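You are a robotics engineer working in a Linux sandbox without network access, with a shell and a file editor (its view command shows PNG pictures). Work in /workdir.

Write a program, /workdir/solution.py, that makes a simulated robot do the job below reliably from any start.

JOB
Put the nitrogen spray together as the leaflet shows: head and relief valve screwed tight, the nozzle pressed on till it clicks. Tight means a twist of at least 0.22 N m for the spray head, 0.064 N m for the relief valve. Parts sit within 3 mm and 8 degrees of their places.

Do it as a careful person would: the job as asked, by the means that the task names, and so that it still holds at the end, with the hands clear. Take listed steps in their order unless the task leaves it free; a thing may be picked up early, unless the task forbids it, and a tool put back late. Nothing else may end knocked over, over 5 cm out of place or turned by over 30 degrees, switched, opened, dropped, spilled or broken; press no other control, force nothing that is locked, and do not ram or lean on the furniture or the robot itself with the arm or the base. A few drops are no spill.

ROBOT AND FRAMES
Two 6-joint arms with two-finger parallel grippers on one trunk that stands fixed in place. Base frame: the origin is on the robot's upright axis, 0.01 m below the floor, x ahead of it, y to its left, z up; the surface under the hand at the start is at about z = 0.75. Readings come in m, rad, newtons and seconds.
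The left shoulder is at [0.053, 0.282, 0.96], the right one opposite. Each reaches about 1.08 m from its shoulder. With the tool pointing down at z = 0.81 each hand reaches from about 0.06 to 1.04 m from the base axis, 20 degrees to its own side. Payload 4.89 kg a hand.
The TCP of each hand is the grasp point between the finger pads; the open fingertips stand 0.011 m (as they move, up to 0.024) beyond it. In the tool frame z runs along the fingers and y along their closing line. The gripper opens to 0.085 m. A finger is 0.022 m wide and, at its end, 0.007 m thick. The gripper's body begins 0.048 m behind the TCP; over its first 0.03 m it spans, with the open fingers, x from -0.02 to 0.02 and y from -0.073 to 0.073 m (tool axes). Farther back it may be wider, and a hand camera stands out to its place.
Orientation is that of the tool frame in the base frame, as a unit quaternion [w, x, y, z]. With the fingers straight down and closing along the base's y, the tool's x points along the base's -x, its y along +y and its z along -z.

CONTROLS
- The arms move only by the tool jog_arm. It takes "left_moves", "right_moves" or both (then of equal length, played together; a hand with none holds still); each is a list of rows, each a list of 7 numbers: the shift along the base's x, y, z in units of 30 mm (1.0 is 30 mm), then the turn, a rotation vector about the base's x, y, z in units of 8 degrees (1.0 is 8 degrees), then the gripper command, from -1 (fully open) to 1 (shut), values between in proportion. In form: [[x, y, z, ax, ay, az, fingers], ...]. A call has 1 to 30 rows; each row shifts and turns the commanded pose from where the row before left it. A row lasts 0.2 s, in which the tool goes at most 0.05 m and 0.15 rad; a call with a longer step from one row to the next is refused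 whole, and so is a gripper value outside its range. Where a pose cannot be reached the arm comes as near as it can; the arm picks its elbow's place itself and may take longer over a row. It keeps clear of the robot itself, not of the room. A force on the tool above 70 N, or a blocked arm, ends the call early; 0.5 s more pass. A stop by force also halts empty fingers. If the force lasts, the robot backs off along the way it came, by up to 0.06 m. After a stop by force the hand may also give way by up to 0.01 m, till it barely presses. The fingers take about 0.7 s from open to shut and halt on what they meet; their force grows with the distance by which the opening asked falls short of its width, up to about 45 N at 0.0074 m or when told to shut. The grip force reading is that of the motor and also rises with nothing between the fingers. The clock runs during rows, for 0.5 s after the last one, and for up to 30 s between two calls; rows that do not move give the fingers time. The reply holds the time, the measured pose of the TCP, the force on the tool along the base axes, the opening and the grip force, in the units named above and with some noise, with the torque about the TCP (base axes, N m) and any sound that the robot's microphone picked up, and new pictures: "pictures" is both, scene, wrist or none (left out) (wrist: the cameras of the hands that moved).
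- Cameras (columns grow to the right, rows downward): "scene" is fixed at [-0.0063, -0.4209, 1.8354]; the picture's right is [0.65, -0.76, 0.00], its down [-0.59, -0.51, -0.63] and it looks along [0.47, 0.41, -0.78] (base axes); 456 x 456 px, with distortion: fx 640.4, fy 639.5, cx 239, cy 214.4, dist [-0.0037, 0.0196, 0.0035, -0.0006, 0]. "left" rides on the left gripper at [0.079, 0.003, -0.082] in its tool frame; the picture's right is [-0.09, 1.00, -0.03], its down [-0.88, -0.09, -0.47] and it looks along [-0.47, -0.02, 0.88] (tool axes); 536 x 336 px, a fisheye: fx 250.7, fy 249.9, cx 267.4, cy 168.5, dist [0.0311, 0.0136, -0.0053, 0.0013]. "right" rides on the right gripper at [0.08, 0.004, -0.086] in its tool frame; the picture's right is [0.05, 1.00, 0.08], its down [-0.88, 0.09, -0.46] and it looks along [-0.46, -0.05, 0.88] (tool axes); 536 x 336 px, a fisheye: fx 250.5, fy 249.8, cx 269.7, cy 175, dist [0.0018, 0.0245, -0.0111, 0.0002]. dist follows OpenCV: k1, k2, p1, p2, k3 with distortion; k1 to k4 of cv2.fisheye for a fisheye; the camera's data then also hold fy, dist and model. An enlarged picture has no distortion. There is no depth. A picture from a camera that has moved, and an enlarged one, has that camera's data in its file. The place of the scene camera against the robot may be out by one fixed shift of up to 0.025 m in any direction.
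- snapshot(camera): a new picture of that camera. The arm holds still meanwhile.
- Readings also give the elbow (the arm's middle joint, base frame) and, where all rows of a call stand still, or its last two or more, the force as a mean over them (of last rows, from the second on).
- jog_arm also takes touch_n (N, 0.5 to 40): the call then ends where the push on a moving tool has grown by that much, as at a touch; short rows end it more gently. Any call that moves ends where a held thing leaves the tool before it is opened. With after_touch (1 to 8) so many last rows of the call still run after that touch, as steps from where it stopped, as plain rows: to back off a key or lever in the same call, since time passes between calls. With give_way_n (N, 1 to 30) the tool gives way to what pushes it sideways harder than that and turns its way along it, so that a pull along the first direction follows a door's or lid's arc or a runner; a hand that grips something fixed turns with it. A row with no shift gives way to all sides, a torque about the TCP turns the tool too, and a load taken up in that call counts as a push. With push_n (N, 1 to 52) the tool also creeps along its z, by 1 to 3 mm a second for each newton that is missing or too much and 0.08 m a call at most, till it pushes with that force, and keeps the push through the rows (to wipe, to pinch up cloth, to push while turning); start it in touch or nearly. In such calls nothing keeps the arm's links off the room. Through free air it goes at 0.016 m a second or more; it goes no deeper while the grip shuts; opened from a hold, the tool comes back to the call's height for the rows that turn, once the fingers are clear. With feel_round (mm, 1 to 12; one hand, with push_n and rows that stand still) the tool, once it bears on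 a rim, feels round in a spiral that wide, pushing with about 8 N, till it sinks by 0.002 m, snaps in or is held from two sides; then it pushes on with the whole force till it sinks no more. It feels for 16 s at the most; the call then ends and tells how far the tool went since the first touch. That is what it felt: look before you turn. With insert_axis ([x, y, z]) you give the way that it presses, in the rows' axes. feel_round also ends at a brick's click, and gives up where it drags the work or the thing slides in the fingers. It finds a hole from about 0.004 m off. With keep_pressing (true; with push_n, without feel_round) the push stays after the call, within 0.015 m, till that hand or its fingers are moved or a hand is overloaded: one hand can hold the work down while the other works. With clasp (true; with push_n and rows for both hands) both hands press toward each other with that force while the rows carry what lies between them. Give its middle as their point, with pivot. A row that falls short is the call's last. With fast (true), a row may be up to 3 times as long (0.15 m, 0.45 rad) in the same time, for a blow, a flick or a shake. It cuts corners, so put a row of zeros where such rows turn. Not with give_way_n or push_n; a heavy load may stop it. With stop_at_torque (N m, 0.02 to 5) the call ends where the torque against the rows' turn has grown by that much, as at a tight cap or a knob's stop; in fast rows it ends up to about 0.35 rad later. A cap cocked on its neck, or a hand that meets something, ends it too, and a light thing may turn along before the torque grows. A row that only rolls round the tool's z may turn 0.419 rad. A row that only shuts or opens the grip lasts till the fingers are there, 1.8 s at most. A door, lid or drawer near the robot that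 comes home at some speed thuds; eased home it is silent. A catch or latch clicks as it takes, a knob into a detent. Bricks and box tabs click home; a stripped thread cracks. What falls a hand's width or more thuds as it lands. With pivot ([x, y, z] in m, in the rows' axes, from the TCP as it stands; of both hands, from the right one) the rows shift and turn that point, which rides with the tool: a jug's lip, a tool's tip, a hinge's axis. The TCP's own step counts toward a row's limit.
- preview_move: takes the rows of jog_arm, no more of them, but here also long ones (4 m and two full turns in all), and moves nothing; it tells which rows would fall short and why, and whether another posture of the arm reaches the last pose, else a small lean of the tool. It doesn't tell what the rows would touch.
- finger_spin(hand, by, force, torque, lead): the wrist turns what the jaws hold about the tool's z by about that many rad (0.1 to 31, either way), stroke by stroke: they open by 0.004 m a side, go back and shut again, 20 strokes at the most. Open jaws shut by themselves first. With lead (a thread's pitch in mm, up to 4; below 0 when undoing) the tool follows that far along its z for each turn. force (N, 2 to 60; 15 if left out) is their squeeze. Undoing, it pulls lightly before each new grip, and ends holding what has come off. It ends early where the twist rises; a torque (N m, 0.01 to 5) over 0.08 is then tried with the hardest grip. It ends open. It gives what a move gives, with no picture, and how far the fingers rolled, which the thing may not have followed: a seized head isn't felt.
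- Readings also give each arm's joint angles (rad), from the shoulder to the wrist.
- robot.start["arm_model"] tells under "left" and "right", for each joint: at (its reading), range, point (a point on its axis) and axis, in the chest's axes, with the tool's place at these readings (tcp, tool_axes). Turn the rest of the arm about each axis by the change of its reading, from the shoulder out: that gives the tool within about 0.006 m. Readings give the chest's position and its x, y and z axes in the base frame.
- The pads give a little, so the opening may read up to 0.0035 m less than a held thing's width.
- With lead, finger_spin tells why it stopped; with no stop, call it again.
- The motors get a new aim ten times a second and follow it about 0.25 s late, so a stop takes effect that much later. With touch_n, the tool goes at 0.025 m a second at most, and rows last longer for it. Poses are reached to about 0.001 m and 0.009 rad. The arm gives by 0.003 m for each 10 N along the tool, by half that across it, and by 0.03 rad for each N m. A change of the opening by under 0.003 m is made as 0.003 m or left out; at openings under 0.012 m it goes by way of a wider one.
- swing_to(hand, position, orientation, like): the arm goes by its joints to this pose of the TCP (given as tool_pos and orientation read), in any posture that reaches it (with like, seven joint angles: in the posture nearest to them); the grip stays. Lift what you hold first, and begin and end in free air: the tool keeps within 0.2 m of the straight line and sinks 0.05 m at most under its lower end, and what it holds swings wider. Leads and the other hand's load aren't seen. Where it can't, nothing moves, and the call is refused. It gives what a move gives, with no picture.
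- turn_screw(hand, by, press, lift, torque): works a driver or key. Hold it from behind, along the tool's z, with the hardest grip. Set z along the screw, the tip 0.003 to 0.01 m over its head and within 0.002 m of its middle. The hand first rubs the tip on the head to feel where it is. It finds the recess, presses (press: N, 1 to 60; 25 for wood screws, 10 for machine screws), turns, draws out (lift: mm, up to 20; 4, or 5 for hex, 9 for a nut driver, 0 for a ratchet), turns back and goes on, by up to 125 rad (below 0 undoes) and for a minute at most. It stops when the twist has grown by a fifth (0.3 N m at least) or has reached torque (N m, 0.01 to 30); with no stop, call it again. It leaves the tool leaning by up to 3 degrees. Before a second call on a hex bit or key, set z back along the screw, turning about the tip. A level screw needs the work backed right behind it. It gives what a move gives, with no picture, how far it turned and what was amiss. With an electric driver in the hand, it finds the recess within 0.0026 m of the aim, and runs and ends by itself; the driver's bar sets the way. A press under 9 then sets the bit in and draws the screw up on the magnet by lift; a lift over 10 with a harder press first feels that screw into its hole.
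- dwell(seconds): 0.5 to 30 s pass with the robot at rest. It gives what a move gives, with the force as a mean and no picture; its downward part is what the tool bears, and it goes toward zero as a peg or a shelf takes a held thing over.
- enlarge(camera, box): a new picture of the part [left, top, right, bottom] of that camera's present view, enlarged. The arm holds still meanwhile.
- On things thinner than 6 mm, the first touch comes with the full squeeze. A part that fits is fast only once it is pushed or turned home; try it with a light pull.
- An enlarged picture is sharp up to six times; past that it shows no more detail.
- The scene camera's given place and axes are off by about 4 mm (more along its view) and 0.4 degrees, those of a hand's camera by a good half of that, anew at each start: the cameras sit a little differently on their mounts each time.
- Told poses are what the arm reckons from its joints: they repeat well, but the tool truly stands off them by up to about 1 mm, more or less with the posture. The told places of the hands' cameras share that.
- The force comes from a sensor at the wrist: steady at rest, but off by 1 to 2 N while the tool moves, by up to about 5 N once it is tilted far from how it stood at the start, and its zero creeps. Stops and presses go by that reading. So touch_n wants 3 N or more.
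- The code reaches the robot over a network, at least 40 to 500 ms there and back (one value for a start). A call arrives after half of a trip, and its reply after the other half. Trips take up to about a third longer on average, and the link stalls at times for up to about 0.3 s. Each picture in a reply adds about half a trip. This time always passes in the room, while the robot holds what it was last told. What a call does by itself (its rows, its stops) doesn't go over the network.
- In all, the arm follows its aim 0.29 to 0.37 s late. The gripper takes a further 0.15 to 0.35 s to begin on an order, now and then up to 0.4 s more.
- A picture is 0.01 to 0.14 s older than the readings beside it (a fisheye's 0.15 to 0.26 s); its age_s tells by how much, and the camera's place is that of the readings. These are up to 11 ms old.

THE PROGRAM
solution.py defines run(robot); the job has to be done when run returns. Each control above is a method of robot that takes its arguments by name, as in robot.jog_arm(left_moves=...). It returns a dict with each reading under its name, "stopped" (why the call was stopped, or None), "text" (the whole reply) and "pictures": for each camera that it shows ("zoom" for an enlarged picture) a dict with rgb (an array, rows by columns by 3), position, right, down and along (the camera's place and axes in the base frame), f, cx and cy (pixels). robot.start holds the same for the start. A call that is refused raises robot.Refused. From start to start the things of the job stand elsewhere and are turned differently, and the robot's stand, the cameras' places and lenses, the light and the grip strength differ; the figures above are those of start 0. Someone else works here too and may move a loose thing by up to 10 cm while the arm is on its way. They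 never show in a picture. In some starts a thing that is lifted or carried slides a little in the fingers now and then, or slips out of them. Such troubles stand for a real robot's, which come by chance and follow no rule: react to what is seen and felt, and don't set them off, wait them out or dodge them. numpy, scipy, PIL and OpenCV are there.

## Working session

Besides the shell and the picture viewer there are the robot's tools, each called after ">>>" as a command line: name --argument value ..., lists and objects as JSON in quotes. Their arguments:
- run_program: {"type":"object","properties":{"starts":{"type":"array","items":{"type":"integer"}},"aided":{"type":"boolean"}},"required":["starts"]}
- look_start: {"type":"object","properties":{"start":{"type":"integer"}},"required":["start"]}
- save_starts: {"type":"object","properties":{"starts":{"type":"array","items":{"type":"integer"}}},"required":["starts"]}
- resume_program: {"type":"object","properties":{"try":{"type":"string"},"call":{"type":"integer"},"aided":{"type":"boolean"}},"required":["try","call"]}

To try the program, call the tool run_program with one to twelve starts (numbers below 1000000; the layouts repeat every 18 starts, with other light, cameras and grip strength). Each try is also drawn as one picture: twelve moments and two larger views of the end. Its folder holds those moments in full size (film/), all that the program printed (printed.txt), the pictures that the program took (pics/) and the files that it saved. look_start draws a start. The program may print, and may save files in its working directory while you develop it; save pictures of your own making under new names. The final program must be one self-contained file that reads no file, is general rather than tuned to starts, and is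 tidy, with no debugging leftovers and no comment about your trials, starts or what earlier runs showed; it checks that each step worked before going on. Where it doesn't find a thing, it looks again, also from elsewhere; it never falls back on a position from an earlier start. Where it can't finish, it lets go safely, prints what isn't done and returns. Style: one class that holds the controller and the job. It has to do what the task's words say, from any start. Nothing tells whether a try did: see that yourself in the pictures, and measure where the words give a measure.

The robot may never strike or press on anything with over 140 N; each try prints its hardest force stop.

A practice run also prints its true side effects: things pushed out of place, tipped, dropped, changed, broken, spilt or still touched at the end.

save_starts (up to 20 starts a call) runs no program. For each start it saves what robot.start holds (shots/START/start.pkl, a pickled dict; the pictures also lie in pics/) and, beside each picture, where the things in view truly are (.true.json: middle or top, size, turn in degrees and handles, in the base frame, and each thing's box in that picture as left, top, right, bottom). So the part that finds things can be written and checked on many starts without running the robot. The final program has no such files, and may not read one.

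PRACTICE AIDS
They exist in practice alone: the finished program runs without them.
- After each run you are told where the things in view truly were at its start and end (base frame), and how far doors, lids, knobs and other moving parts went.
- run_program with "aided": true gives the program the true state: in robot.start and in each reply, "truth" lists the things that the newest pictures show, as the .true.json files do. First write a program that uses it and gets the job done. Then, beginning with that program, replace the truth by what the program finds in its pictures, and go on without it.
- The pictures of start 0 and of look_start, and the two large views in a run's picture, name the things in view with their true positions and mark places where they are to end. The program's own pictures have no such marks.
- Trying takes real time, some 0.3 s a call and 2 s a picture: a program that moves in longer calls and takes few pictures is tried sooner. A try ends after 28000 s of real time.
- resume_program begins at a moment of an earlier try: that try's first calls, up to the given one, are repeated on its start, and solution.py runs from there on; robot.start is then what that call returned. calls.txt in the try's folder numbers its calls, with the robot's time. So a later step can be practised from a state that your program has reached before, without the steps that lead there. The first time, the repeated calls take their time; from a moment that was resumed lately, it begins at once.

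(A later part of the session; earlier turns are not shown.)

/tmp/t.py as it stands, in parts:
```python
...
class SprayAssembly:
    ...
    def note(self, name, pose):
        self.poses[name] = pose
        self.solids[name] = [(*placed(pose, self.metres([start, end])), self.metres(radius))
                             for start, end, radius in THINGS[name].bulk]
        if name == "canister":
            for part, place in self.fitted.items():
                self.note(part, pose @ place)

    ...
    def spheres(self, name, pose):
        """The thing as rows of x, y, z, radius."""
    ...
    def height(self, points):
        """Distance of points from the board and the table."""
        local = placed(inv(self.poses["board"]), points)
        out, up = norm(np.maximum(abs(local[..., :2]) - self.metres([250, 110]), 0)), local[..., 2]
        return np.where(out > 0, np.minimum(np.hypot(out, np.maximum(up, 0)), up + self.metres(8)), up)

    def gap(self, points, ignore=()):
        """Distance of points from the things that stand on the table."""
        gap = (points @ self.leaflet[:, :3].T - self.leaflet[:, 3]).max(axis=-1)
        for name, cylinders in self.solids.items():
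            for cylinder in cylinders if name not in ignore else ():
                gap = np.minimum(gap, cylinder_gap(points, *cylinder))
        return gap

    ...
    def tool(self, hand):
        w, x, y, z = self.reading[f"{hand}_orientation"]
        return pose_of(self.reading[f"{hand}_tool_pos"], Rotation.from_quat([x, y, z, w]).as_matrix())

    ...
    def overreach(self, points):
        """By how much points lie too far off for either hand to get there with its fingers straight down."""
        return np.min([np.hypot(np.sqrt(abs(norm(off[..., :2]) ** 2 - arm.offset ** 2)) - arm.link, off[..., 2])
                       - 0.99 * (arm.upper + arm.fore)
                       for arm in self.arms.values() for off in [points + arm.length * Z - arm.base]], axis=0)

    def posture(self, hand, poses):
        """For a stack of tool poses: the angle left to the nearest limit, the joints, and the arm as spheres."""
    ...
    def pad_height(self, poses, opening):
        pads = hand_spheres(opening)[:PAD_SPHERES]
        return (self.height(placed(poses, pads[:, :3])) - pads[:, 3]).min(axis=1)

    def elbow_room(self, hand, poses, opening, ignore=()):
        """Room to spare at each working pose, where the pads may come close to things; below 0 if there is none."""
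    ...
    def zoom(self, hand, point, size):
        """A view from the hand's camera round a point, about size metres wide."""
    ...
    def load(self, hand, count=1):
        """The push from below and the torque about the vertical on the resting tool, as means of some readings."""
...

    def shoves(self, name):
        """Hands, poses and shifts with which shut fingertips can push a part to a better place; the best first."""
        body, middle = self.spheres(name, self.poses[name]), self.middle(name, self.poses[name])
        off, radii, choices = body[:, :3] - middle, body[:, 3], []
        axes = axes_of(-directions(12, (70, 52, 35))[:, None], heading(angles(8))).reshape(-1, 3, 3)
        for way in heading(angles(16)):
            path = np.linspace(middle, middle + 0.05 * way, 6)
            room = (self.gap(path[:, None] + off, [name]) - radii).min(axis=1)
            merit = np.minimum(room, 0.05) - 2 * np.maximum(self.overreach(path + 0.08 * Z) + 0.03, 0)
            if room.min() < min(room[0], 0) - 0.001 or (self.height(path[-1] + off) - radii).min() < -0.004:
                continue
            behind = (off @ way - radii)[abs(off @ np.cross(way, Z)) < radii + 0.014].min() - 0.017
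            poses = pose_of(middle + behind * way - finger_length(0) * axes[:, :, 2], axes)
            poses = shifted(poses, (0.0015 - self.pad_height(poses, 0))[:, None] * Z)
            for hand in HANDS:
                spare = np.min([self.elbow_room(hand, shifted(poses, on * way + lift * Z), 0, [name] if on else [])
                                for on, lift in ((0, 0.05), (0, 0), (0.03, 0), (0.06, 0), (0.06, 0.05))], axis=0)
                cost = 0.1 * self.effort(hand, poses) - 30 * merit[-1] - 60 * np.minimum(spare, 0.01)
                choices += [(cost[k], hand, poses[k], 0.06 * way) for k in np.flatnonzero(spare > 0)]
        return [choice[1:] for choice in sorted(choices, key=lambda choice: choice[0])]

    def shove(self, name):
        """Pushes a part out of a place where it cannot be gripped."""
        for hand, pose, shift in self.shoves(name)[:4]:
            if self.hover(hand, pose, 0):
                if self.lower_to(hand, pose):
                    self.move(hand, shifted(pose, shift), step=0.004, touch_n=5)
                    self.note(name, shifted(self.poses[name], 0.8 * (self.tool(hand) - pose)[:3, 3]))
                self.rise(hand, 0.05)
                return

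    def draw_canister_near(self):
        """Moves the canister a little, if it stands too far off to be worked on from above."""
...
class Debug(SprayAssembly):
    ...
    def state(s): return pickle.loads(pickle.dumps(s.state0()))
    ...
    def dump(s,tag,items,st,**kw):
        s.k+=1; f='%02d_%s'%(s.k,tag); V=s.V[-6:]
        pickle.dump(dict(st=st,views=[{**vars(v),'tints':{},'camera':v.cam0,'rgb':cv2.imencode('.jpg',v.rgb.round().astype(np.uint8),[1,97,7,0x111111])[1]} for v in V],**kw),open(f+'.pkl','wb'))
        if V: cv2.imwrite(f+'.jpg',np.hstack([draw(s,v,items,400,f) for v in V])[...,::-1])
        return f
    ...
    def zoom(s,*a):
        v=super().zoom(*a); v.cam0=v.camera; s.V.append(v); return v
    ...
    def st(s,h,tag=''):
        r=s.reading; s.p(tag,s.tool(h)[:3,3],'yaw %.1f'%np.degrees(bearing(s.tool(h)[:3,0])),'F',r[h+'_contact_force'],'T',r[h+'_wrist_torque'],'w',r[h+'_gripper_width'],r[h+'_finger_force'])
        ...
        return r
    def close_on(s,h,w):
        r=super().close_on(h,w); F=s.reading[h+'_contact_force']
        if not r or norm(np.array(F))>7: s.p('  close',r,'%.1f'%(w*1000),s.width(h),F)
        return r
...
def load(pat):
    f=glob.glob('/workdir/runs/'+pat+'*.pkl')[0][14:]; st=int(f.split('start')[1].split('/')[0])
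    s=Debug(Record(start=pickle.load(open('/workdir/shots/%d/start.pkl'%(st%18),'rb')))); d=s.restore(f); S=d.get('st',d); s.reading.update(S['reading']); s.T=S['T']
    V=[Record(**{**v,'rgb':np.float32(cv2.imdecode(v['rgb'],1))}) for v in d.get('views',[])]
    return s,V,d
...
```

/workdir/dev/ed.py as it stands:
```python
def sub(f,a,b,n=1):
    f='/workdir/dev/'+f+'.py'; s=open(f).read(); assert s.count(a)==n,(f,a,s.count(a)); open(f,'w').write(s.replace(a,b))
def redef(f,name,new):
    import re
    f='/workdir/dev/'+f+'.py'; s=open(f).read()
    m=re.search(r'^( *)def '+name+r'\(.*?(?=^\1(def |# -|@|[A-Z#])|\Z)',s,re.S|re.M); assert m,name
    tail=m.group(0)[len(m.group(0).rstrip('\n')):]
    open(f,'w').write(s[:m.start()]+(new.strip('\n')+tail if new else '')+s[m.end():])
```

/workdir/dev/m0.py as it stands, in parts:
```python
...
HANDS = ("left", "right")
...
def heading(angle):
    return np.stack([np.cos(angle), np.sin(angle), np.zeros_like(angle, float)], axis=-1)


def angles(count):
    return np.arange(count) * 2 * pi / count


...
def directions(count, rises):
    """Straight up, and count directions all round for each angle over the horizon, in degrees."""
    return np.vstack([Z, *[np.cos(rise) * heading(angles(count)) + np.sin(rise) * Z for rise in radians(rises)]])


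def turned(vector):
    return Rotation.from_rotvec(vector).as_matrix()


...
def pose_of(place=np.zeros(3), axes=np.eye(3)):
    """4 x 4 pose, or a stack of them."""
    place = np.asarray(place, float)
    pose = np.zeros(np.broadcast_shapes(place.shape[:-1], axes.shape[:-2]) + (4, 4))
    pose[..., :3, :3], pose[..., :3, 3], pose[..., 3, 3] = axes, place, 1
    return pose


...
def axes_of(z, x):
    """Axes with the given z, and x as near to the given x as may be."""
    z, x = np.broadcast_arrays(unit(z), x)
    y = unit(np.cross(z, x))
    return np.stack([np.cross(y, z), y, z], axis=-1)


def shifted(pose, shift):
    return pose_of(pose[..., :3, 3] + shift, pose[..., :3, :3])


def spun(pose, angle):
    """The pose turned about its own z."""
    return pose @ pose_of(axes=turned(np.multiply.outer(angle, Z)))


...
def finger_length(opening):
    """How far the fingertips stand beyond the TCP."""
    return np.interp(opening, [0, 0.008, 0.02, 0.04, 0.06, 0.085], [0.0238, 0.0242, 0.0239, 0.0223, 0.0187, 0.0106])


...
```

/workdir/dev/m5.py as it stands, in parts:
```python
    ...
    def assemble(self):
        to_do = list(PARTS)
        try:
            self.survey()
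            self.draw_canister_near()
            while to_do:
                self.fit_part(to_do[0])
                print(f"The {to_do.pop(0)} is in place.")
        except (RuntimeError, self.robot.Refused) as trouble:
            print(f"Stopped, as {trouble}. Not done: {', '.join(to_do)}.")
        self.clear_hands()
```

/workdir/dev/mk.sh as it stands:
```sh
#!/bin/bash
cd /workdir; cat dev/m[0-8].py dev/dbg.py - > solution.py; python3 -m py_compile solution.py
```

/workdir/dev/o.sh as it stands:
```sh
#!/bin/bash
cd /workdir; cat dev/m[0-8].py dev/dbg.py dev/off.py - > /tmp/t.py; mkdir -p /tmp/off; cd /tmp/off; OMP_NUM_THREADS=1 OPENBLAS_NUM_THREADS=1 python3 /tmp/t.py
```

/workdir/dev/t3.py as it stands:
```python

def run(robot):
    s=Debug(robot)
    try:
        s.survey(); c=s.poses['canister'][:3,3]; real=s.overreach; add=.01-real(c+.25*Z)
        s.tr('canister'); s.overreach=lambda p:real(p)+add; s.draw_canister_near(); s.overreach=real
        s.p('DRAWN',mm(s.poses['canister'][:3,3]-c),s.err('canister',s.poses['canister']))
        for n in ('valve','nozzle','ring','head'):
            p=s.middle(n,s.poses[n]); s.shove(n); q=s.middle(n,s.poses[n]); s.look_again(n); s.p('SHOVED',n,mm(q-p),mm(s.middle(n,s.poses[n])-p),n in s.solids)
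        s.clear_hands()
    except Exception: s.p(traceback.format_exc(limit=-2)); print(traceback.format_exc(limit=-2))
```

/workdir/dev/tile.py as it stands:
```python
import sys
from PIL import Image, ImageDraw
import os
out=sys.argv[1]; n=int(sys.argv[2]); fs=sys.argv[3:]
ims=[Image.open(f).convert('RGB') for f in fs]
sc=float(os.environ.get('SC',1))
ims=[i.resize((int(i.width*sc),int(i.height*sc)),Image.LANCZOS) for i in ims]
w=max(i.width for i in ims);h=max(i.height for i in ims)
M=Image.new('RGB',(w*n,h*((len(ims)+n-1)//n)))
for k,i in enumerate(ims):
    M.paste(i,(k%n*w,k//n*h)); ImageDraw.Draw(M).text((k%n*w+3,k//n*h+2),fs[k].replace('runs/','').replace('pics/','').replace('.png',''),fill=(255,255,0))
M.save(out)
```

>>> run_program --starts '[22,28,35,34,31,26]' --aided true

```text
start 22: the program ran to its end; ended at 374 s after 146 calls; force stops 0; side effects: none; picture: runs/038_start22/film.png
truly, at the start (base frame, m): sealing ring middle [0.82, -0.159, 0.755], turned 95.0 degrees; dip tube middle [0.636, 0.037, 0.754], turned 18.0 degrees; spray head middle [0.666, 0.147, 0.771], turned 159.0 degrees; relief valve middle [0.866, 0.072, 0.746], turned 170.0 degrees; spray nozzle middle [0.78, -0.109, 0.749], turned 30.0 degrees; nitrogen spray leaflet middle [0.461, -0.088, 0.87], turned 103.0 degrees; spray canister middle [0.783, -0.028, 0.801], turned 101.0 degrees; nitrogen spray board middle [0.746, -0.036, 0.789], turned 101.0 degrees; blue lead middle [0.667, 0.446, 0.741]; blue plug middle [0.605, 0.525, 0.744], turned -117.0 degrees
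truly, at the end (base frame, m): sealing ring middle [0.817, -0.178, 0.753], turned 106.0 degrees; dip tube middle [0.572, 0.049, 0.747], turned -13.0 degrees; spray head middle [0.636, 0.193, 0.769], turned 156.0 degrees; relief valve middle [0.853, 0.022, 0.746], turned -105.0 degrees; spray nozzle middle [0.776, -0.109, 0.749], turned 26.0 degrees; blue plug middle [0.605, 0.525, 0.744], turned -117.0 degrees; blue plug middle [0.64, 0.557, 0.744], turned -31.0 degrees; red plug middle [0.686, 0.587, 0.744], turned -33.0 degrees; blue lead middle [0.667, 0.446, 0.741]; red plug middle [0.729, 0.596, 0.744], turned -37.0 degrees; red lead middle [0.729, 0.488, 0.741]

start 28: the program ran to its end; ended at 378 s after 153 calls; force stops 0; side effects: none; picture: runs/038_start28/film.png
truly, at the start (base frame, m): sealing ring middle [0.81, -0.178, 0.766], turned 97.0 degrees; dip tube middle [0.646, -0.122, 0.762], turned 49.0 degrees; spray head middle [0.667, -0.045, 0.783], turned -161.0 degrees; relief valve middle [0.824, 0.176, 0.764], turned -22.0 degrees; spray nozzle middle [0.876, 0.018, 0.752], turned 176.0 degrees; nitrogen spray leaflet middle [0.485, -0.063, 0.874], turned 94.0 degrees; blue lead middle [0.732, 0.497, 0.754]; red lead middle [0.781, 0.481, 0.751]; spray canister middle [0.782, -0.039, 0.814], turned 95.0 degrees; blue plug middle [0.663, 0.551, 0.754], turned -158.0 degrees; nitrogen spray board middle [0.744, -0.042, 0.801], turned 95.0 degrees
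truly, at the end (base frame, m): sealing ring middle [0.804, -0.182, 0.766], turned 98.0 degrees; dip tube middle [0.646, -0.122, 0.762], turned 49.0 degrees; spray head middle [0.655, -0.002, 0.783], turned -165.0 degrees; relief valve middle [0.919, 0.199, 0.756], turned -144.0 degrees; spray nozzle middle [0.888, 0.069, 0.752], turned 134.0 degrees; blue plug middle [0.663, 0.551, 0.754], turned -158.0 degrees; blue plug middle [0.679, 0.596, 0.754], turned -150.0 degrees; blue lead middle [0.732, 0.497, 0.754]; red plug middle [0.749, 0.584, 0.755], turned -43.0 degrees; black plug middle [0.738, -0.656, 0.755], turned -6.0 degrees; black lead middle [0.762, -0.541, 0.751]; red plug middle [0.793, 0.588, 0.755], turned -46.0 degrees; red lead middle [0.781, 0.481, 0.751]

start 35: the program ran to its end; ended at 417 s after 160 calls; force stops 0; side effects: none; picture: runs/038_start35/film.png
truly, at the start (base frame, m): sealing ring middle [0.819, -0.188, 0.755], turned -96.0 degrees; dip tube middle [0.65, -0.173, 0.746], turned -44.0 degrees; spray head middle [0.71, 0.01, 0.772], turned -8.0 degrees; relief valve middle [0.915, 0.053, 0.746], turned -83.0 degrees; spray nozzle middle [0.781, 0.021, 0.749], turned 63.0 degrees; nitrogen spray leaflet middle [0.506, -0.07, 0.869], turned 87.0 degrees; spray canister middle [0.814, -0.043, 0.803], turned 88.0 degrees; nitrogen spray board middle [0.776, -0.042, 0.79], turned 88.0 degrees
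truly, at the end (base frame, m): sealing ring middle [0.818, -0.193, 0.755], turned -100.0 degrees; dip tube middle [0.65, -0.173, 0.746], turned -44.0 degrees; spray head middle [0.692, -0.012, 0.772], turned -6.0 degrees; relief valve middle [0.904, 0.105, 0.745], turned -176.0 degrees; spray nozzle middle [0.787, 0.026, 0.749], turned 62.0 degrees; black plug middle [0.675, -0.667, 0.743], turned -46.0 degrees; black lead middle [0.745, -0.586, 0.74]; black plug middle [0.731, -0.693, 0.743], turned -35.0 degrees

start 34: the program ran to its end; ended at 397 s after 154 calls; force stops 0; side effects: none; picture: runs/038_start34/film.png
truly, at the start (base frame, m): sealing ring middle [0.699, 0.091, 0.758], turned -77.0 degrees; dip tube middle [0.828, 0.129, 0.757], turned -154.0 degrees; spray head middle [0.82, 0.003, 0.774], turned -17.0 degrees; relief valve middle [0.697, 0.182, 0.756], turned -114.0 degrees; spray nozzle middle [0.692, -0.184, 0.748], turned 110.0 degrees; yellow lead middle [0.557, 0.405, 0.743]; spray canister middle [0.743, -0.041, 0.805], turned -76.0 degrees; black lead middle [0.701, 0.492, 0.745]; yellow plug middle [0.559, 0.518, 0.747], turned 143.0 degrees; yellow plug middle [0.509, 0.513, 0.747], turned 34.0 degrees; black plug middle [0.631, 0.535, 0.747], turned -102.0 degrees; black plug middle [0.624, 0.575, 0.748], turned -12.0 degrees; nitrogen spray board middle [0.779, -0.032, 0.792], turned -76.0 degrees
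truly, at the end (base frame, m): sealing ring middle [0.698, 0.103, 0.757], turned -73.0 degrees; dip tube middle [0.828, 0.129, 0.757], turned -154.0 degrees; spray head middle [0.834, -0.032, 0.774], turned -23.0 degrees; relief valve middle [0.713, 0.225, 0.749], turned -93.0 degrees; spray nozzle middle [0.664, -0.15, 0.745], turned 95.0 degrees; yellow plug middle [0.559, 0.518, 0.747], turned 143.0 degrees; yellow plug middle [0.509, 0.513, 0.747], turned 34.0 degrees; black plug middle [0.624, 0.575, 0.748], turned -12.0 degrees; black plug middle [0.631, 0.535, 0.747], turned -102.0 degrees; yellow lead middle [0.557, 0.405, 0.743]; black lead middle [0.701, 0.492, 0.745]; red lead middle [0.765, -0.583, 0.743]

start 31: the program ran to its end; ended at 353 s after 139 calls; force stops 0; side effects: none; picture: runs/038_start31/film.png
truly, at the start (base frame, m): sealing ring middle [0.802, -0.196, 0.767], turned -96.0 degrees; dip tube middle [0.691, -0.05, 0.766], turned 164.0 degrees; spray head middle [0.694, -0.132, 0.783], turned 161.0 degrees; relief valve middle [0.875, -0.143, 0.757], turned -29.0 degrees; spray nozzle middle [0.799, 0.035, 0.761], turned -57.0 degrees; black lead middle [0.758, -0.569, 0.752]; nitrogen spray leaflet middle [0.487, -0.098, 0.881], turned 84.0 degrees; black plug middle [0.694, -0.651, 0.756], turned -24.0 degrees; yellow lead middle [0.865, -0.586, 0.752]; spray canister middle [0.795, -0.057, 0.815], turned 89.0 degrees; black plug middle [0.778, -0.689, 0.756], turned -11.0 degrees
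truly, at the end (base frame, m): sealing ring middle [0.804, -0.183, 0.765], turned -96.0 degrees; dip tube middle [0.698, -0.052, 0.766], turned 165.0 degrees; spray head middle [0.694, -0.132, 0.783], turned 161.0 degrees; relief valve middle [0.896, -0.11, 0.757], turned -152.0 degrees; spray nozzle middle [0.816, 0.029, 0.761], turned -64.0 degrees; blue plug middle [0.694, 0.546, 0.756], turned 58.0 degrees; black plug middle [0.694, -0.651, 0.756], turned -24.0 degrees; black lead middle [0.758, -0.569, 0.752]; blue plug middle [0.764, 0.608, 0.756], turned -144.0 degrees; blue lead middle [0.793, 0.495, 0.752]

start 26: the program ran to its end; ended at 366 s after 146 calls; force stops 0; side effects: none; picture: runs/038_start26/film.png
truly, at the start (base frame, m): sealing ring middle [0.774, 0.039, 0.761], turned -77.0 degrees; dip tube middle [0.64, 0.372, 0.76], turned 115.0 degrees; spray head middle [0.635, 0.303, 0.778], turned 172.0 degrees; relief valve middle [0.731, 0.303, 0.759], turned -123.0 degrees; spray nozzle middle [0.718, 0.248, 0.755], turned 172.0 degrees; nitrogen spray leaflet middle [0.473, 0.092, 0.874], turned 96.0 degrees; blue lead middle [0.592, 0.653, 0.745]; spray canister middle [0.74, 0.179, 0.811], turned 99.0 degrees; nitrogen spray board middle [0.701, 0.172, 0.797], turned 99.0 degrees; blue plug middle [0.638, 0.749, 0.749], turned -42.0 degrees; blue plug middle [0.588, 0.763, 0.749], turned -172.0 degrees
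truly, at the end (base frame, m): sealing ring middle [0.774, 0.039, 0.761], turned -76.0 degrees; dip tube middle [0.637, 0.378, 0.76], turned 114.0 degrees; spray head middle [0.662, 0.232, 0.778], turned 177.0 degrees; relief valve middle [0.769, 0.306, 0.759], turned -9.0 degrees; spray nozzle middle [0.719, 0.248, 0.755], turned 171.0 degrees; blue lead middle [0.592, 0.653, 0.745]; blue plug middle [0.588, 0.763, 0.749], turned -172.0 degrees; blue plug middle [0.638, 0.749, 0.749], turned -42.0 degrees
```

```bash
cd /workdir/runs; for k in 22 28 35 34 31 26; do echo "=== $k"; sed -n '/inspect_ring/,$p' 038_start$k/log.txt | tail -n +2 | grep -v "inspect_.* True" | cut -c1-150; done
```

```text
=== 22
  74  190s   TRUE canister [0.783, -0.028, 0.801] yaw 101.0 tilt 0 [0.745, 0.857]|
  88  217s DRAWN [-39.9 -0.4 0.0] at [ 0.743 -0.028  0.745] ax [0. 0. 1.] err [-0.3 0.8 -0.1] tilt 0
 101  253s SHOVED valve [-18.7 -44.8 0.1] [-13.7 -50.5 -0.4] True
 114  291s SHOVED nozzle [-38.0 -0.3 1.0] [-3.2 1.1 0.0] True
 127  322s SHOVED ring [-3.9 -10.9 1.1] [-2.8 -19.2 -1.0] True
 140  359s SHOVED head [-33.6 33.6 -0.1] [-29.6 44.2 -3.4] True
=== 28
  74  192s   TRUE canister [0.782, -0.039, 0.814] yaw 95.0 tilt 0 [0.756, 0.873]|
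  88  219s DRAWN [-39.8 -0.9 0.0] at [ 0.743 -0.04   0.756] ax [0. 0. 1.] err [1.0 -1.0 0.1] tilt 0
 102  256s 07_inspect_valve False m 0.00 alt 0.00 at [0.863 0.15  0.765] ax [ 0.56  0.83 -0.06] err [-49.6 -40.3 7.8] tilt 92
 102  256s SHOVED valve [44.8 -17.9 0.0] [44.8 -17.9 0.0] False
 115  286s SHOVED nozzle [-18.3 44.8 0.6] [-0.7 44.9 -0.2] True
 134  329s SHOVED ring [-5.2 -5.5 0.6] [-5.8 -4.2 0.3] True
 147  364s SHOVED head [-19.2 44.8 0.6] [-11.9 43.0 -0.1] True
=== 35
  82  218s   TRUE canister [0.814, -0.043, 0.803] yaw 88.0 tilt 0 [0.745, 0.861]|
 100  254s DRAWN [-40.1 -0.3 0.0] at [ 0.774 -0.043  0.745] ax [0. 0. 1.] err [0.4 -0.3 0.4] tilt 0
 113  293s SHOVED valve [-17.7 44.7 0.2] [-11.3 52.4 -0.2] True
 114  297s no route left [0.7616 0.0062 0.8234] [0.0525 0.0018]
 126  322s SHOVED nozzle [5.2 5.5 0.5] [6.3 5.2 -0.6] True
 139  358s SHOVED ring [-0.2 -4.3 0.7] [-0.8 -4.8 0.1] True
 154  403s SHOVED head [-20.0 -19.8 0.8] [-18.3 -21.4 -0.4] True
=== 34
  74  191s   TRUE canister [0.743, -0.041, 0.805] yaw -76.0 tilt 0 [0.748, 0.861]|
  95  236s DRAWN [-40.0 0.6 0.0] at [ 0.703 -0.04   0.748] ax [0. 0. 1.] err [0.0 -0.2 -0.3] tilt 0
 108  273s SHOVED valve [34.3 33.9 0.6] [15.1 43.4 -7.0] True
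 121  306s SHOVED nozzle [-34.2 33.1 0.2] [-32.3 37.0 0.2] True
 135  345s SHOVED ring [0.1 8.3 0.1] [-1.6 11.6 -0.7] True
 148  383s SHOVED head [12.8 -30.3 0.2] [13.7 -35.2 -0.2] True
=== 31
  76  203s   TRUE canister [0.795, -0.057, 0.815] yaw 89.0 tilt 0 [0.756, 0.873]|
  90  231s DRAWN [-40.0 -0.4 0.0] at [ 0.755 -0.058  0.756] ax [0. 0. 1.] err [1.0 0.2 -0.7] tilt 0
 103  261s SHOVED valve [0.2 48.5 0.2] [20.6 32.8 0.1] True
 117  301s SHOVED nozzle [44.7 19.6 -0.2] [20.6 -6.2 -0.1] True
 130  335s SHOVED ring [0.3 20.2 0.5] [1.5 13.8 -0.8] True
 136  346s SHOVED head [0.0 0.0 0.0] [-0.4 0.3 0.1] True
=== 26
  79  204s   TRUE canister [0.74, 0.179, 0.811] yaw 99.0 tilt 0 [0.75, 0.871]|
  93  234s DRAWN [-39.3 -0.2 0.0] at [0.701 0.179 0.75 ] ax [0. 0. 1.] err [0.2 0.5 -0.5] tilt 0
 106  265s SHOVED valve [29.2 11.8 -0.5] [36.7 4.2 -0.1] True
 118  294s SHOVED nozzle [6.7 -3.0 -0.4] [0.3 -0.4 0.6] True
 130  324s SHOVED ring [1.5 0.7 0.9] [0.7 0.5 0.4] True
 143  357s SHOVED head [-0.6 -47.7 0.2] [26.1 -71.2 0.2] True
```

```bash
cd /workdir/dev; python3 - <<'E'
import json,glob
for k in (4,10,17,16,13,8):
    T={}
    for f in glob.glob('/workdir/shots/%d/pics/*.true.json'%k):
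        d=json.load(open(f)); d=d if isinstance(d,list) else d.get('things',d)
        for t in d: T[t['name']]=t
    print(k,[(n.split()[1],T[n]['centre'][:2],T[n]['yaw']) for n in ('sealing ring','dip tube','spray head','relief valve','spray nozzle') if n in T])
E
```

```text
4 [('ring', [0.82, -0.159], 95.0), ('tube', [0.636, 0.037], 18.0), ('head', [0.666, 0.147], 159.0), ('valve', [0.866, 0.072], 170.0), ('nozzle', [0.78, -0.109], 30.0)]
10 [('ring', [0.81, -0.178], 97.0), ('tube', [0.646, -0.122], 49.0), ('head', [0.667, -0.045], -161.0), ('valve', [0.824, 0.176], -22.0), ('nozzle', [0.876, 0.018], 176.0)]
17 [('ring', [0.819, -0.188], -96.0), ('tube', [0.65, -0.173], -44.0), ('head', [0.71, 0.01], -8.0), ('valve', [0.915, 0.053], -83.0), ('nozzle', [0.781, 0.021], 63.0)]
16 [('ring', [0.699, 0.091], -77.0), ('tube', [0.828, 0.129], -154.0), ('head', [0.82, 0.003], -17.0), ('valve', [0.697, 0.182], -114.0), ('nozzle', [0.692, -0.184], 110.0)]
13 [('ring', [0.802, -0.196], -96.0), ('tube', [0.691, -0.05], 164.0), ('head', [0.694, -0.132], 161.0), ('valve', [0.875, -0.143], -29.0), ('nozzle', [0.799, 0.035], -57.0)]
8 [('ring', [0.774, 0.039], -77.0), ('tube', [0.64, 0.372], 115.0), ('head', [0.635, 0.303], 172.0), ('valve', [0.731, 0.303], -123.0), ('nozzle', [0.718, 0.248], 172.0)]
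```

```bash
cd /workdir/dev; python3 - <<'E'
from ed import *
redef('m4','shoves','''
    def shoves(self, name):
        """Hands, poses and shifts with which shut fingertips can push a part to a better place; the best first."""
        body, middle = self.spheres(name, self.poses[name]), self.middle(name, self.poses[name])
        off, radii, choices = body[:, :3] - middle, body[:, 3], []
        axes = axes_of(-directions(12, (70, 52, 35))[:, None], heading(angles(8))).reshape(-1, 3, 3)
        for way in heading(angles(16)):
            path = np.linspace(middle, middle + 0.045 * way, 6)
            room = (self.gap(path[:, None] + off, [name]) - radii).min(axis=1)
            if room.min() < min(room[0], 0) - 0.001 or (self.height(path[-1] + off) - radii).min() < -0.004:
                continue
            merit = min(room[-1], 0.05) - 2 * max(self.overreach(path[-1] + 0.08 * Z) + 0.06, 0)
            rear, touch = ((off @ way - radii)[abs(off @ np.cross(way, Z)) < radii + wide].min() for wide in (0.014, 0))
            poses = pose_of(middle + (rear - 0.017) * way - finger_length(0) * axes[:, :, 2], axes)
            shift = (touch - rear + 0.055) * way
            low = np.minimum(self.pad_height(poses, 0), self.pad_height(shifted(poses, shift), 0))
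            poses = shifted(poses, (0.003 - low)[:, None] * Z)
            for hand in HANDS:
                free = poses[self.posture(hand, poses).slack > 0]
                for share, lift in ((0, 0), (1, 0), (0.33, 0), (0.67, 0), (0, 0.05), (1, 0.05)):
                    there = shifted(free, share * shift + lift * Z)
                    free = free[self.elbow_room(hand, there, 0, [name] if share else []) > 0.002]
                choices += [(0.1 * effort - 30 * merit, hand, pose, shift)
                            for effort, pose in zip(self.effort(hand, free), free)]
        return [choice[1:] for choice in sorted(choices, key=lambda choice: choice[0])]
''')
sub('m4',"step=0.004, touch_n=5)\n                    self.note(name, shifted(self.poses[name], 0.8","step=0.004, touch_n=8)\n                    self.note(name, shifted(self.poses[name], 0.7")
sub('dbg',"    def close_on(s,h,w):","""    def shove(s,n):
        mv=s.move
        def move(h,*a,**k):
            if k.get('touch_n')==8: s.st(h,'  shove %s from h=%.1f z=%s'%(n,1000*s.pad_height(s.tool(h)[None],0)[0],s.tool(h)[:3,2].round(2)))
            r=mv(h,*a,**k)
            if k.get('touch_n')==8:
                s.st(h,'  shove to '+r[:70]); s.V=[]; s.zoom(h,s.tool(h)[:3,3],.1); s.dump('shove_'+n,[],s.state())
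            return r
        s.move=move; super().shove(n); del s.move
    def close_on(s,h,w):""")
s=open('t3.py').read()
s=s.replace("s.draw_canister_near(); ","").replace("('valve','nozzle','ring','head')","('nozzle','valve','head','tube','nozzle')")
open('t3.py','w').write(s)
E
./o.sh <<'E'
s,V,d=load(sorted(glob.glob('/workdir/runs/031_start17/*pick_valve.pkl'))[0][14:-4])
for n in ('valve','nozzle'): t=time.time(); print(len(s.shoves(n)),time.time()-t)
s.note('valve',shifted(s.poses['valve'],.3*X)); print(len(s.shoves('valve')))
E
./mk.sh < t3.py
```

```text
276 0.374347448348999
484 0.557281494140625
0
```

>>> run_program --starts '[22,35,26,31]' --aided true

```text
start 22: the program ran to its end; ended at 280 s after 115 calls; force stops 0; side effects: none; picture: runs/039_start22/film.png
truly, at the start (base frame, m): sealing ring middle [0.82, -0.159, 0.755], turned 95.0 degrees; dip tube middle [0.636, 0.037, 0.754], turned 18.0 degrees; spray head middle [0.666, 0.147, 0.771], turned 159.0 degrees; relief valve middle [0.866, 0.072, 0.746], turned 170.0 degrees; spray nozzle middle [0.78, -0.109, 0.749], turned 30.0 degrees; nitrogen spray leaflet middle [0.461, -0.088, 0.87], turned 103.0 degrees; spray canister middle [0.783, -0.028, 0.801], turned 101.0 degrees; nitrogen spray board middle [0.746, -0.036, 0.789], turned 101.0 degrees; blue lead middle [0.667, 0.446, 0.741]; blue plug middle [0.605, 0.525, 0.744], turned -117.0 degrees
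truly, at the end (base frame, m): sealing ring middle [0.82, -0.159, 0.755], turned 95.0 degrees; dip tube middle [0.566, 0.054, 0.747], turned 132.0 degrees; spray head middle [0.62, 0.155, 0.771], turned 159.0 degrees; relief valve middle [0.844, 0.136, 0.746], turned -103.0 degrees; spray nozzle middle [0.791, -0.118, 0.749], turned 11.0 degrees; spray canister middle [0.783, -0.028, 0.801], turned 101.0 degrees; nitrogen spray board middle [0.746, -0.036, 0.789], turned 101.0 degrees; nitrogen spray leaflet middle [0.461, -0.088, 0.87], turned 103.0 degrees; blue lead middle [0.667, 0.446, 0.741]; red lead middle [0.729, 0.488, 0.741]; blue plug middle [0.605, 0.525, 0.744], turned -117.0 degrees; blue plug middle [0.64, 0.557, 0.744], turned -31.0 degrees
Traceback (most recent call last):
  File "solution.py", line 1208, in <genexpr>
    rear, touch = ((off @ way - radii)[abs(off @ np.cross(way, Z)) < radii + wide].min() for wide in (0.014, 0))
                   ~~~~~~~~~~~~~~~~~~~~~~~~~~~~~~~~~~~~~~~~~~~~~~~~~~~~~~~~~~~~~~~~~~~^^
ValueError: zero-size array to reduction operation minimum which has no identity

start 35: the program ran to its end; ended at 334 s after 130 calls; force stops 0; side effects: none; picture: runs/039_start35/film.png
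truly, at the start (base frame, m): sealing ring middle [0.819, -0.188, 0.755], turned -96.0 degrees; dip tube middle [0.65, -0.173, 0.746], turned -44.0 degrees; spray head middle [0.71, 0.01, 0.772], turned -8.0 degrees; relief valve middle [0.915, 0.053, 0.746], turned -83.0 degrees; spray nozzle middle [0.781, 0.021, 0.749], turned 63.0 degrees; nitrogen spray leaflet middle [0.506, -0.07, 0.869], turned 87.0 degrees; spray canister middle [0.814, -0.043, 0.803], turned 88.0 degrees; nitrogen spray board middle [0.776, -0.042, 0.79], turned 88.0 degrees
truly, at the end (base frame, m): sealing ring middle [0.819, -0.188, 0.755], turned -96.0 degrees; dip tube middle [0.65, -0.173, 0.746], turned -44.0 degrees; spray head middle [0.687, -0.023, 0.772], turned -16.0 degrees; relief valve middle [0.897, 0.101, 0.746], turned -173.0 degrees; spray nozzle middle [0.787, 0.029, 0.749], turned 57.0 degrees; spray canister middle [0.814, -0.043, 0.803], turned 88.0 degrees; nitrogen spray board middle [0.775, -0.042, 0.79], turned 88.0 degrees; nitrogen spray leaflet middle [0.506, -0.07, 0.869], turned 87.0 degrees
Traceback (most recent call last):
  File "solution.py", line 1208, in <genexpr>
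    rear, touch = ((off @ way - radii)[abs(off @ np.cross(way, Z)) < radii + wide].min() for wide in (0.014, 0))
                   ~~~~~~~~~~~~~~~~~~~~~~~~~~~~~~~~~~~~~~~~~~~~~~~~~~~~~~~~~~~~~~~~~~~^^
ValueError: zero-size array to reduction operation minimum which has no identity

start 26: the program ran to its end; ended at 276 s after 116 calls; force stops 0; side effects: none; picture: runs/039_start26/film.png
truly, at the start (base frame, m): sealing ring middle [0.774, 0.039, 0.761], turned -77.0 degrees; dip tube middle [0.64, 0.372, 0.76], turned 115.0 degrees; spray head middle [0.635, 0.303, 0.778], turned 172.0 degrees; relief valve middle [0.731, 0.303, 0.759], turned -123.0 degrees; spray nozzle middle [0.718, 0.248, 0.755], turned 172.0 degrees; nitrogen spray leaflet middle [0.473, 0.092, 0.874], turned 96.0 degrees; blue lead middle [0.592, 0.653, 0.745]; spray canister middle [0.74, 0.179, 0.811], turned 99.0 degrees; nitrogen spray board middle [0.701, 0.172, 0.797], turned 99.0 degrees; blue plug middle [0.638, 0.749, 0.749], turned -42.0 degrees; blue plug middle [0.588, 0.763, 0.749], turned -172.0 degrees
truly, at the end (base frame, m): sealing ring middle [0.774, 0.038, 0.761], turned -76.0 degrees; dip tube middle [0.637, 0.378, 0.76], turned 114.0 degrees; spray head middle [0.618, 0.258, 0.778], turned 175.0 degrees; relief valve middle [0.766, 0.295, 0.759], turned -57.0 degrees; spray nozzle middle [0.702, 0.237, 0.755], turned 172.0 degrees; spray canister middle [0.74, 0.179, 0.811], turned 99.0 degrees; nitrogen spray board middle [0.701, 0.172, 0.797], turned 99.0 degrees; nitrogen spray leaflet middle [0.473, 0.092, 0.874], turned 96.0 degrees; blue lead middle [0.592, 0.653, 0.745]; red lead middle [0.737, 0.728, 0.745]; blue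 plug middle [0.638, 0.749, 0.749], turned -42.0 degrees
Traceback (most recent call last):
  File "solution.py", line 1208, in <genexpr>
    rear, touch = ((off @ way - radii)[abs(off @ np.cross(way, Z)) < radii + wide].min() for wide in (0.014, 0))
                   ~~~~~~~~~~~~~~~~~~~~~~~~~~~~~~~~~~~~~~~~~~~~~~~~~~~~~~~~~~~~~~~~~~~^^
ValueError: zero-size array to reduction operation minimum which has no identity

start 31: the program ran to its end; ended at 311 s after 122 calls; force stops 0; side effects: none; picture: runs/039_start31/film.png
truly, at the start (base frame, m): sealing ring middle [0.802, -0.196, 0.767], turned -96.0 degrees; dip tube middle [0.691, -0.05, 0.766], turned 164.0 degrees; spray head middle [0.694, -0.132, 0.783], turned 161.0 degrees; relief valve middle [0.875, -0.143, 0.757], turned -29.0 degrees; spray nozzle middle [0.799, 0.035, 0.761], turned -57.0 degrees; black lead middle [0.758, -0.569, 0.752]; nitrogen spray leaflet middle [0.487, -0.098, 0.881], turned 84.0 degrees; black plug middle [0.694, -0.651, 0.756], turned -24.0 degrees; yellow lead middle [0.865, -0.586, 0.752]; spray canister middle [0.795, -0.057, 0.815], turned 89.0 degrees; black plug middle [0.778, -0.689, 0.756], turned -11.0 degrees
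truly, at the end (base frame, m): sealing ring middle [0.802, -0.196, 0.767], turned -96.0 degrees; dip tube middle [0.697, -0.052, 0.766], turned 165.0 degrees; spray head middle [0.663, -0.148, 0.783], turned 164.0 degrees; relief valve middle [0.871, -0.198, 0.757], turned -98.0 degrees; spray nozzle middle [0.783, 0.062, 0.761], turned 20.0 degrees; spray canister middle [0.795, -0.057, 0.815], turned 89.0 degrees; nitrogen spray board middle [0.756, -0.057, 0.802], turned 89.0 degrees; nitrogen spray leaflet middle [0.487, -0.098, 0.881], turned 84.0 degrees; blue plug middle [0.694, 0.546, 0.756], turned 58.0 degrees; blue plug middle [0.764, 0.608, 0.756], turned -144.0 degrees; blue lead middle [0.793, 0.495, 0.752]
Traceback (most recent call last):
  File "solution.py", line 1208, in <genexpr>
    rear, touch = ((off @ way - radii)[abs(off @ np.cross(way, Z)) < radii + wide].min() for wide in (0.014, 0))
                   ~~~~~~~~~~~~~~~~~~~~~~~~~~~~~~~~~~~~~~~~~~~~~~~~~~~~~~~~~~~~~~~~~~~^^
ValueError: zero-size array to reduction operation minimum which has no identity
```

```bash
cd /workdir/runs; for k in 22 35 26 31; do echo "=== $k"; grep -iE "shove|lower" 039_start$k/log.txt | grep -v "File\|genex" | head -4 | cut -c1-210; done; cd ..; SC=0.8 python3 dev/tile.py view/a.png 4 runs/039_start*/*shove_nozzle.jpg
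```

```text
=== 22
  79  204s   shove nozzle from h=2.8 z=[ 0.29 -0.17 -0.94] [ 0.7315 -0.0904  0.7738] yaw -92.7 F [0.4, -0.4, 0.2] T [0.08, 0.08, 0.04] w 0.0 33.8
  80  206s   shove to stopped in row 8 (right hand): the force on the tool changed by as muc [ 0.7526 -0.0994  0.7733] yaw -92.7 F [0.2, -0.3, -0.5] T [0.06, 0.01, 0.05] w 0.0 33.4
  88  219s SHOVED nozzle [14.9 -6.4 -0.5] [13.3 -3.8 0.2] True
  93  238s   shove valve from h=3.4 z=[ 0.3  -0.17 -0.94] [0.8697 0.0533 0.7674] yaw 133.1 F [-0.5, -0.5, 1.2] T [0.06, -0.05, 0.02] w 0.0 32.4
=== 35
  91  239s   shove nozzle from h=3.6 z=[-0.17 -0.3  -0.94] [ 0.7579 -0.0004  0.7741] yaw 136.5 F [1.1, 0.3, -1.5] T [-0.11, 0.23, -0.02] w 0.0 28.2
  92  241s   shove to stopped in row 6 (left hand): the force on the tool changed by as much [0.7629 0.0128 0.775 ] yaw 137.0 F [0.9, 0.6, -1.0] T [-0.12, 0.19, 0.0] w 0.0 28.4
 101  260s SHOVED nozzle [3.1 8.9 1.1] [5.4 10.1 -0.4] True
 106  274s   shove valve from h=3.2 z=[ 0.34  0.   -0.94] [0.918  0.0274 0.767 ] yaw -48.7 F [-0.5, -1.1, 0.6] T [0.12, -0.03, 0.02] w 0.0 28.6
=== 26
  81  206s   shove nozzle from h=2.8 z=[-0.3  -0.53 -0.79] [0.7624 0.2553 0.7788] yaw 170.0 F [-0.9, 0.1, 1.9] T [0.08, -0.09, 0.1] w 0.0 29.9
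  82  209s   shove to stopped in row 12 (left hand): the force on the tool changed by as muc [0.7311 0.2414 0.7806] yaw 169.5 F [-0.7, -0.7, 1.7] T [0.13, -0.06, 0.05] w 0.0 29.9
  90  224s SHOVED nozzle [-22.0 -9.4 1.2] [-15.5 -10.4 0.4] True
  94  233s   shove valve from h=3.0 z=[ 0.32 -0.53 -0.78] [0.696  0.3163 0.7789] yaw -169.2 F [-0.8, -0.5, 1.9] T [0.22, 0.05, 0.12] w 0.0 30.3
=== 31
  79  211s   shove nozzle from h=2.4 z=[ 0.34 -0.   -0.94] [0.8168 0.0446 0.7854] yaw -48.5 F [0.7, 0.1, -0.8] T [0.01, 0.03, 0.01] w 0.0 28.5
  80  214s   shove to stopped in row 14 (right hand): the force on the tool changed by as mu [0.7746 0.0622 0.7864] yaw -48.4 F [1.1, -0.3, -1.0] T [0.05, 0.08, 0.02] w 0.0 28.2
  90  239s SHOVED nozzle [-29.8 12.5 0.3] [-37.2 15.9 0.2] True
  99  261s   shove valve from h=2.1 z=[ 0.18  0.3  -0.94] [ 0.8713 -0.1232  0.7806] yaw -136.8 F [0.8, -0.4, 0.4] T [0.03, 0.08, 0.01] w 0.0 28.3
```

View /workdir/view/a.png

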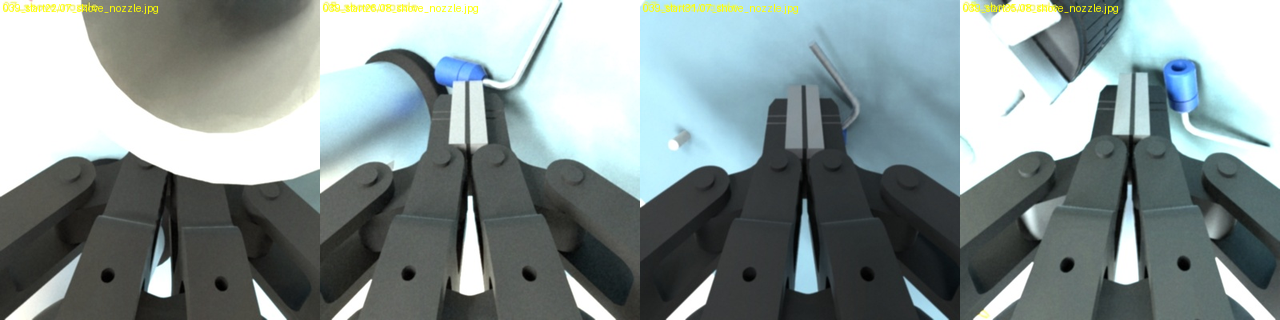

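```bash
cd /workdir/dev; python3 - <<'E'
from ed import *
redef('m4','shoves','''
    def shoves(self, name):
        """Hands, poses and shifts with which shut fingertips can push a part to a better place; the best first.

        The fingers lean only across their way, as a face that overhangs a round part jams on it.
        """
        body, middle = self.spheres(name, self.poses[name]), self.middle(name, self.poses[name])
        off, radii, choices = body[:, :3] - middle, body[:, 3], []
        for way in heading(angles(24)):
            path = np.linspace(middle, middle + 0.045 * way, 6)
            room = (self.gap(path[:, None] + off, [name]) - radii).min(axis=1)
            if room.min() < min(room[0], 0) - 0.001 or (self.height(path[-1] + off) - radii).min() < -0.004:
                continue
            merit = min(room[-1], 0.05) - 2 * max(self.overreach(path[-1] + 0.08 * Z) + 0.06, 0)
            aside = abs(off @ np.cross(way, Z)) - radii
            rear, touch = ((off @ way - radii)[aside < limit].min(initial=0) for limit in (0.014, 0))
            alongs = turned(radians([0, 18, -18, 36, -36, 54, -54])[:, None] * way) @ -Z
            poses = pose_of(middle + (rear - 0.016) * way - finger_length(0) * alongs, axes_of(alongs, way))
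            poses, shift = spun(poses[:, None], angles(4)).reshape(-1, 4, 4), (touch - rear + 0.053) * way
            low = np.minimum(self.pad_height(poses, 0), self.pad_height(shifted(poses, shift), 0))
            for hand in HANDS:
                free = shifted(poses, (0.0025 - low)[:, None] * Z)
                for share, lift in ((0, 0), (1, 0), (0.33, 0), (0.67, 0), (0, 0.05), (1, 0.05)):
                    there = shifted(free, share * shift + lift * Z)
                    free = free[self.elbow_room(hand, there, 0, [name] if share else []) > 0.002]
                choices += [(0.1 * effort - 30 * merit, hand, pose, shift)
                            for effort, pose in zip(self.effort(hand, free), free)]
        return [choice[1:] for choice in sorted(choices, key=lambda choice: choice[0])]
''')
sub('m5',"except (RuntimeError, self.robot.Refused) as trouble:","except Exception as trouble:")
sub('m5','''print(f"Stopped, as {trouble}. Not done''','''print(f"Stopped: {trouble}. Not done''')
E
./o.sh < cramp.py | head -1; ./mk.sh < t3.py
```

```text
[(('head', 'NO SHOVE'), 3), (('head', 'ok'), 45), (('nozzle', 'NO SHOVE'), 4), (('nozzle', 'ok'), 42), (('nozzle', 'shove ok'), 2), (('ring', 'NO SHOVE'), 4), (('ring', 'ok'), 43), (('ring', 'shove ok'), 1), (('tube', 'ok'), 48), (('valve', 'NO SHOVE'), 4), (('valve', 'ok'), 41), (('valve', 'shove ok'), 3)]
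```

>>> run_program --starts '[22,35,26]' --aided true

```text
start 22: the program ran to its end; ended at 324 s after 136 calls; force stops 0; side effects: none; picture: runs/040_start22/film.png
truly, at the start (base frame, m): sealing ring middle [0.82, -0.159, 0.755], turned 95.0 degrees; dip tube middle [0.636, 0.037, 0.754], turned 18.0 degrees; spray head middle [0.666, 0.147, 0.771], turned 159.0 degrees; relief valve middle [0.866, 0.072, 0.746], turned 170.0 degrees; spray nozzle middle [0.78, -0.109, 0.749], turned 30.0 degrees; nitrogen spray leaflet middle [0.461, -0.088, 0.87], turned 103.0 degrees; spray canister middle [0.783, -0.028, 0.801], turned 101.0 degrees; nitrogen spray board middle [0.746, -0.036, 0.789], turned 101.0 degrees; blue lead middle [0.667, 0.446, 0.741]; blue plug middle [0.605, 0.525, 0.744], turned -117.0 degrees
truly, at the end (base frame, m): sealing ring middle [0.82, -0.159, 0.755], turned 95.0 degrees; dip tube middle [0.677, 0.068, 0.754], turned 61.0 degrees; spray head middle [0.631, 0.184, 0.77], turned 160.0 degrees; relief valve middle [0.869, 0.105, 0.746], turned -91.0 degrees; spray nozzle middle [0.78, -0.109, 0.749], turned 30.0 degrees; blue plug middle [0.605, 0.525, 0.744], turned -117.0 degrees; blue plug middle [0.64, 0.557, 0.744], turned -31.0 degrees; red plug middle [0.686, 0.587, 0.744], turned -33.0 degrees; blue lead middle [0.667, 0.446, 0.741]; red plug middle [0.729, 0.596, 0.744], turned -37.0 degrees; red lead middle [0.729, 0.488, 0.741]

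start 35: the program ran to its end; ended at 401 s after 153 calls; force stops 0; side effects: none; picture: runs/040_start35/film.png
truly, at the start (base frame, m): sealing ring middle [0.819, -0.188, 0.755], turned -96.0 degrees; dip tube middle [0.65, -0.173, 0.746], turned -44.0 degrees; spray head middle [0.71, 0.01, 0.772], turned -8.0 degrees; relief valve middle [0.915, 0.053, 0.746], turned -83.0 degrees; spray nozzle middle [0.781, 0.021, 0.749], turned 63.0 degrees; nitrogen spray leaflet middle [0.506, -0.07, 0.869], turned 87.0 degrees; spray canister middle [0.814, -0.043, 0.803], turned 88.0 degrees; nitrogen spray board middle [0.776, -0.042, 0.79], turned 88.0 degrees
truly, at the end (base frame, m): sealing ring middle [0.819, -0.187, 0.755], turned -96.0 degrees; dip tube middle [0.65, -0.153, 0.746], turned -39.0 degrees; spray head middle [0.688, 0.051, 0.772], turned -15.0 degrees; relief valve middle [0.915, 0.101, 0.745], turned -11.0 degrees; spray nozzle middle [0.784, 0.028, 0.749], turned 62.0 degrees; black plug middle [0.675, -0.667, 0.743], turned -46.0 degrees; black lead middle [0.745, -0.586, 0.74]; black plug middle [0.731, -0.693, 0.743], turned -35.0 degrees

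start 26: the program ran to its end; ended at 346 s after 148 calls; force stops 0; side effects: none; picture: runs/040_start26/film.png
truly, at the start (base frame, m): sealing ring middle [0.774, 0.039, 0.761], turned -77.0 degrees; dip tube middle [0.64, 0.372, 0.76], turned 115.0 degrees; spray head middle [0.635, 0.303, 0.778], turned 172.0 degrees; relief valve middle [0.731, 0.303, 0.759], turned -123.0 degrees; spray nozzle middle [0.718, 0.248, 0.755], turned 172.0 degrees; nitrogen spray leaflet middle [0.473, 0.092, 0.874], turned 96.0 degrees; blue lead middle [0.592, 0.653, 0.745]; spray canister middle [0.74, 0.179, 0.811], turned 99.0 degrees; nitrogen spray board middle [0.701, 0.172, 0.797], turned 99.0 degrees; blue plug middle [0.638, 0.749, 0.749], turned -42.0 degrees; blue plug middle [0.588, 0.763, 0.749], turned -172.0 degrees
truly, at the end (base frame, m): sealing ring middle [0.774, 0.039, 0.761], turned -76.0 degrees; dip tube middle [0.594, 0.415, 0.756], turned 158.0 degrees; spray head middle [0.602, 0.269, 0.778], turned -180.0 degrees; relief valve middle [0.739, 0.291, 0.759], turned -68.0 degrees; spray nozzle middle [0.667, 0.225, 0.755], turned 178.0 degrees; blue lead middle [0.592, 0.653, 0.745]; blue plug middle [0.588, 0.763, 0.749], turned -172.0 degrees; blue plug middle [0.638, 0.749, 0.749], turned -42.0 degrees
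```

```bash
cd /workdir/runs; for k in 22 35 26; do echo "=== $k"; grep -E "SHOVED|lower|stopped" 040_start$k/log.txt | cut -c1-100; done
```

```text
=== 22
  80  202s SHOVED nozzle [0.0 0.0 0.0] [0.2 -0.0 -0.0] True
  99  242s SHOVED valve [-18.6 31.7 -0.2] [2.4 33.0 -0.1] True
 112  266s SHOVED head [-25.9 26.6 -0.2] [-34.5 34.6 -1.6] True
 125  292s SHOVED tube [37.4 10.6 0.3] [45.3 34.5 -0.5] True
 132  314s SHOVED nozzle [0.0 0.0 0.0] [-0.1 0.1 0.3] True
=== 35
  91  247s SHOVED nozzle [0.0 0.0 0.0] [-0.2 -0.3 -0.5] True
 105  277s SHOVED valve [-0.3 37.4 0.4] [0.7 47.9 -0.2] True
 119  309s SHOVED head [-18.1 32.6 0.3] [-23.0 41.4 0.1] True
 133  350s SHOVED tube [-0.0 36.5 0.9] [0.6 20.3 -0.1] True
 138  362s   shove to stopped in row 7 (right hand): the force on the tool changed by as muc [0.7542
 147  386s SHOVED nozzle [2.8 11.1 -0.0] [2.9 7.3 0.5] True
=== 26
  90  222s SHOVED nozzle [-36.2 -9.6 0.2] [-41.7 -16.2 -0.0] True
  95  234s   shove to stopped in row 8 (left hand): the force on the tool changed by as much [0.7336
 103  247s SHOVED valve [10.8 -10.6 0.6] [7.8 -11.2 -0.1] True
 117  275s SHOVED head [-26.9 -26.6 0.2] [-33.6 -34.1 -0.5] True
 131  304s SHOVED tube [11.3 42.5 -0.1] [-50.2 46.4 -5.7] True
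 137  323s   shove to stopped in row 8 (left hand): the force on the tool changed by as much [0.6936
 145  337s SHOVED nozzle [-11.6 -6.7 0.8] [-8.1 -5.3 -0.0] True
```

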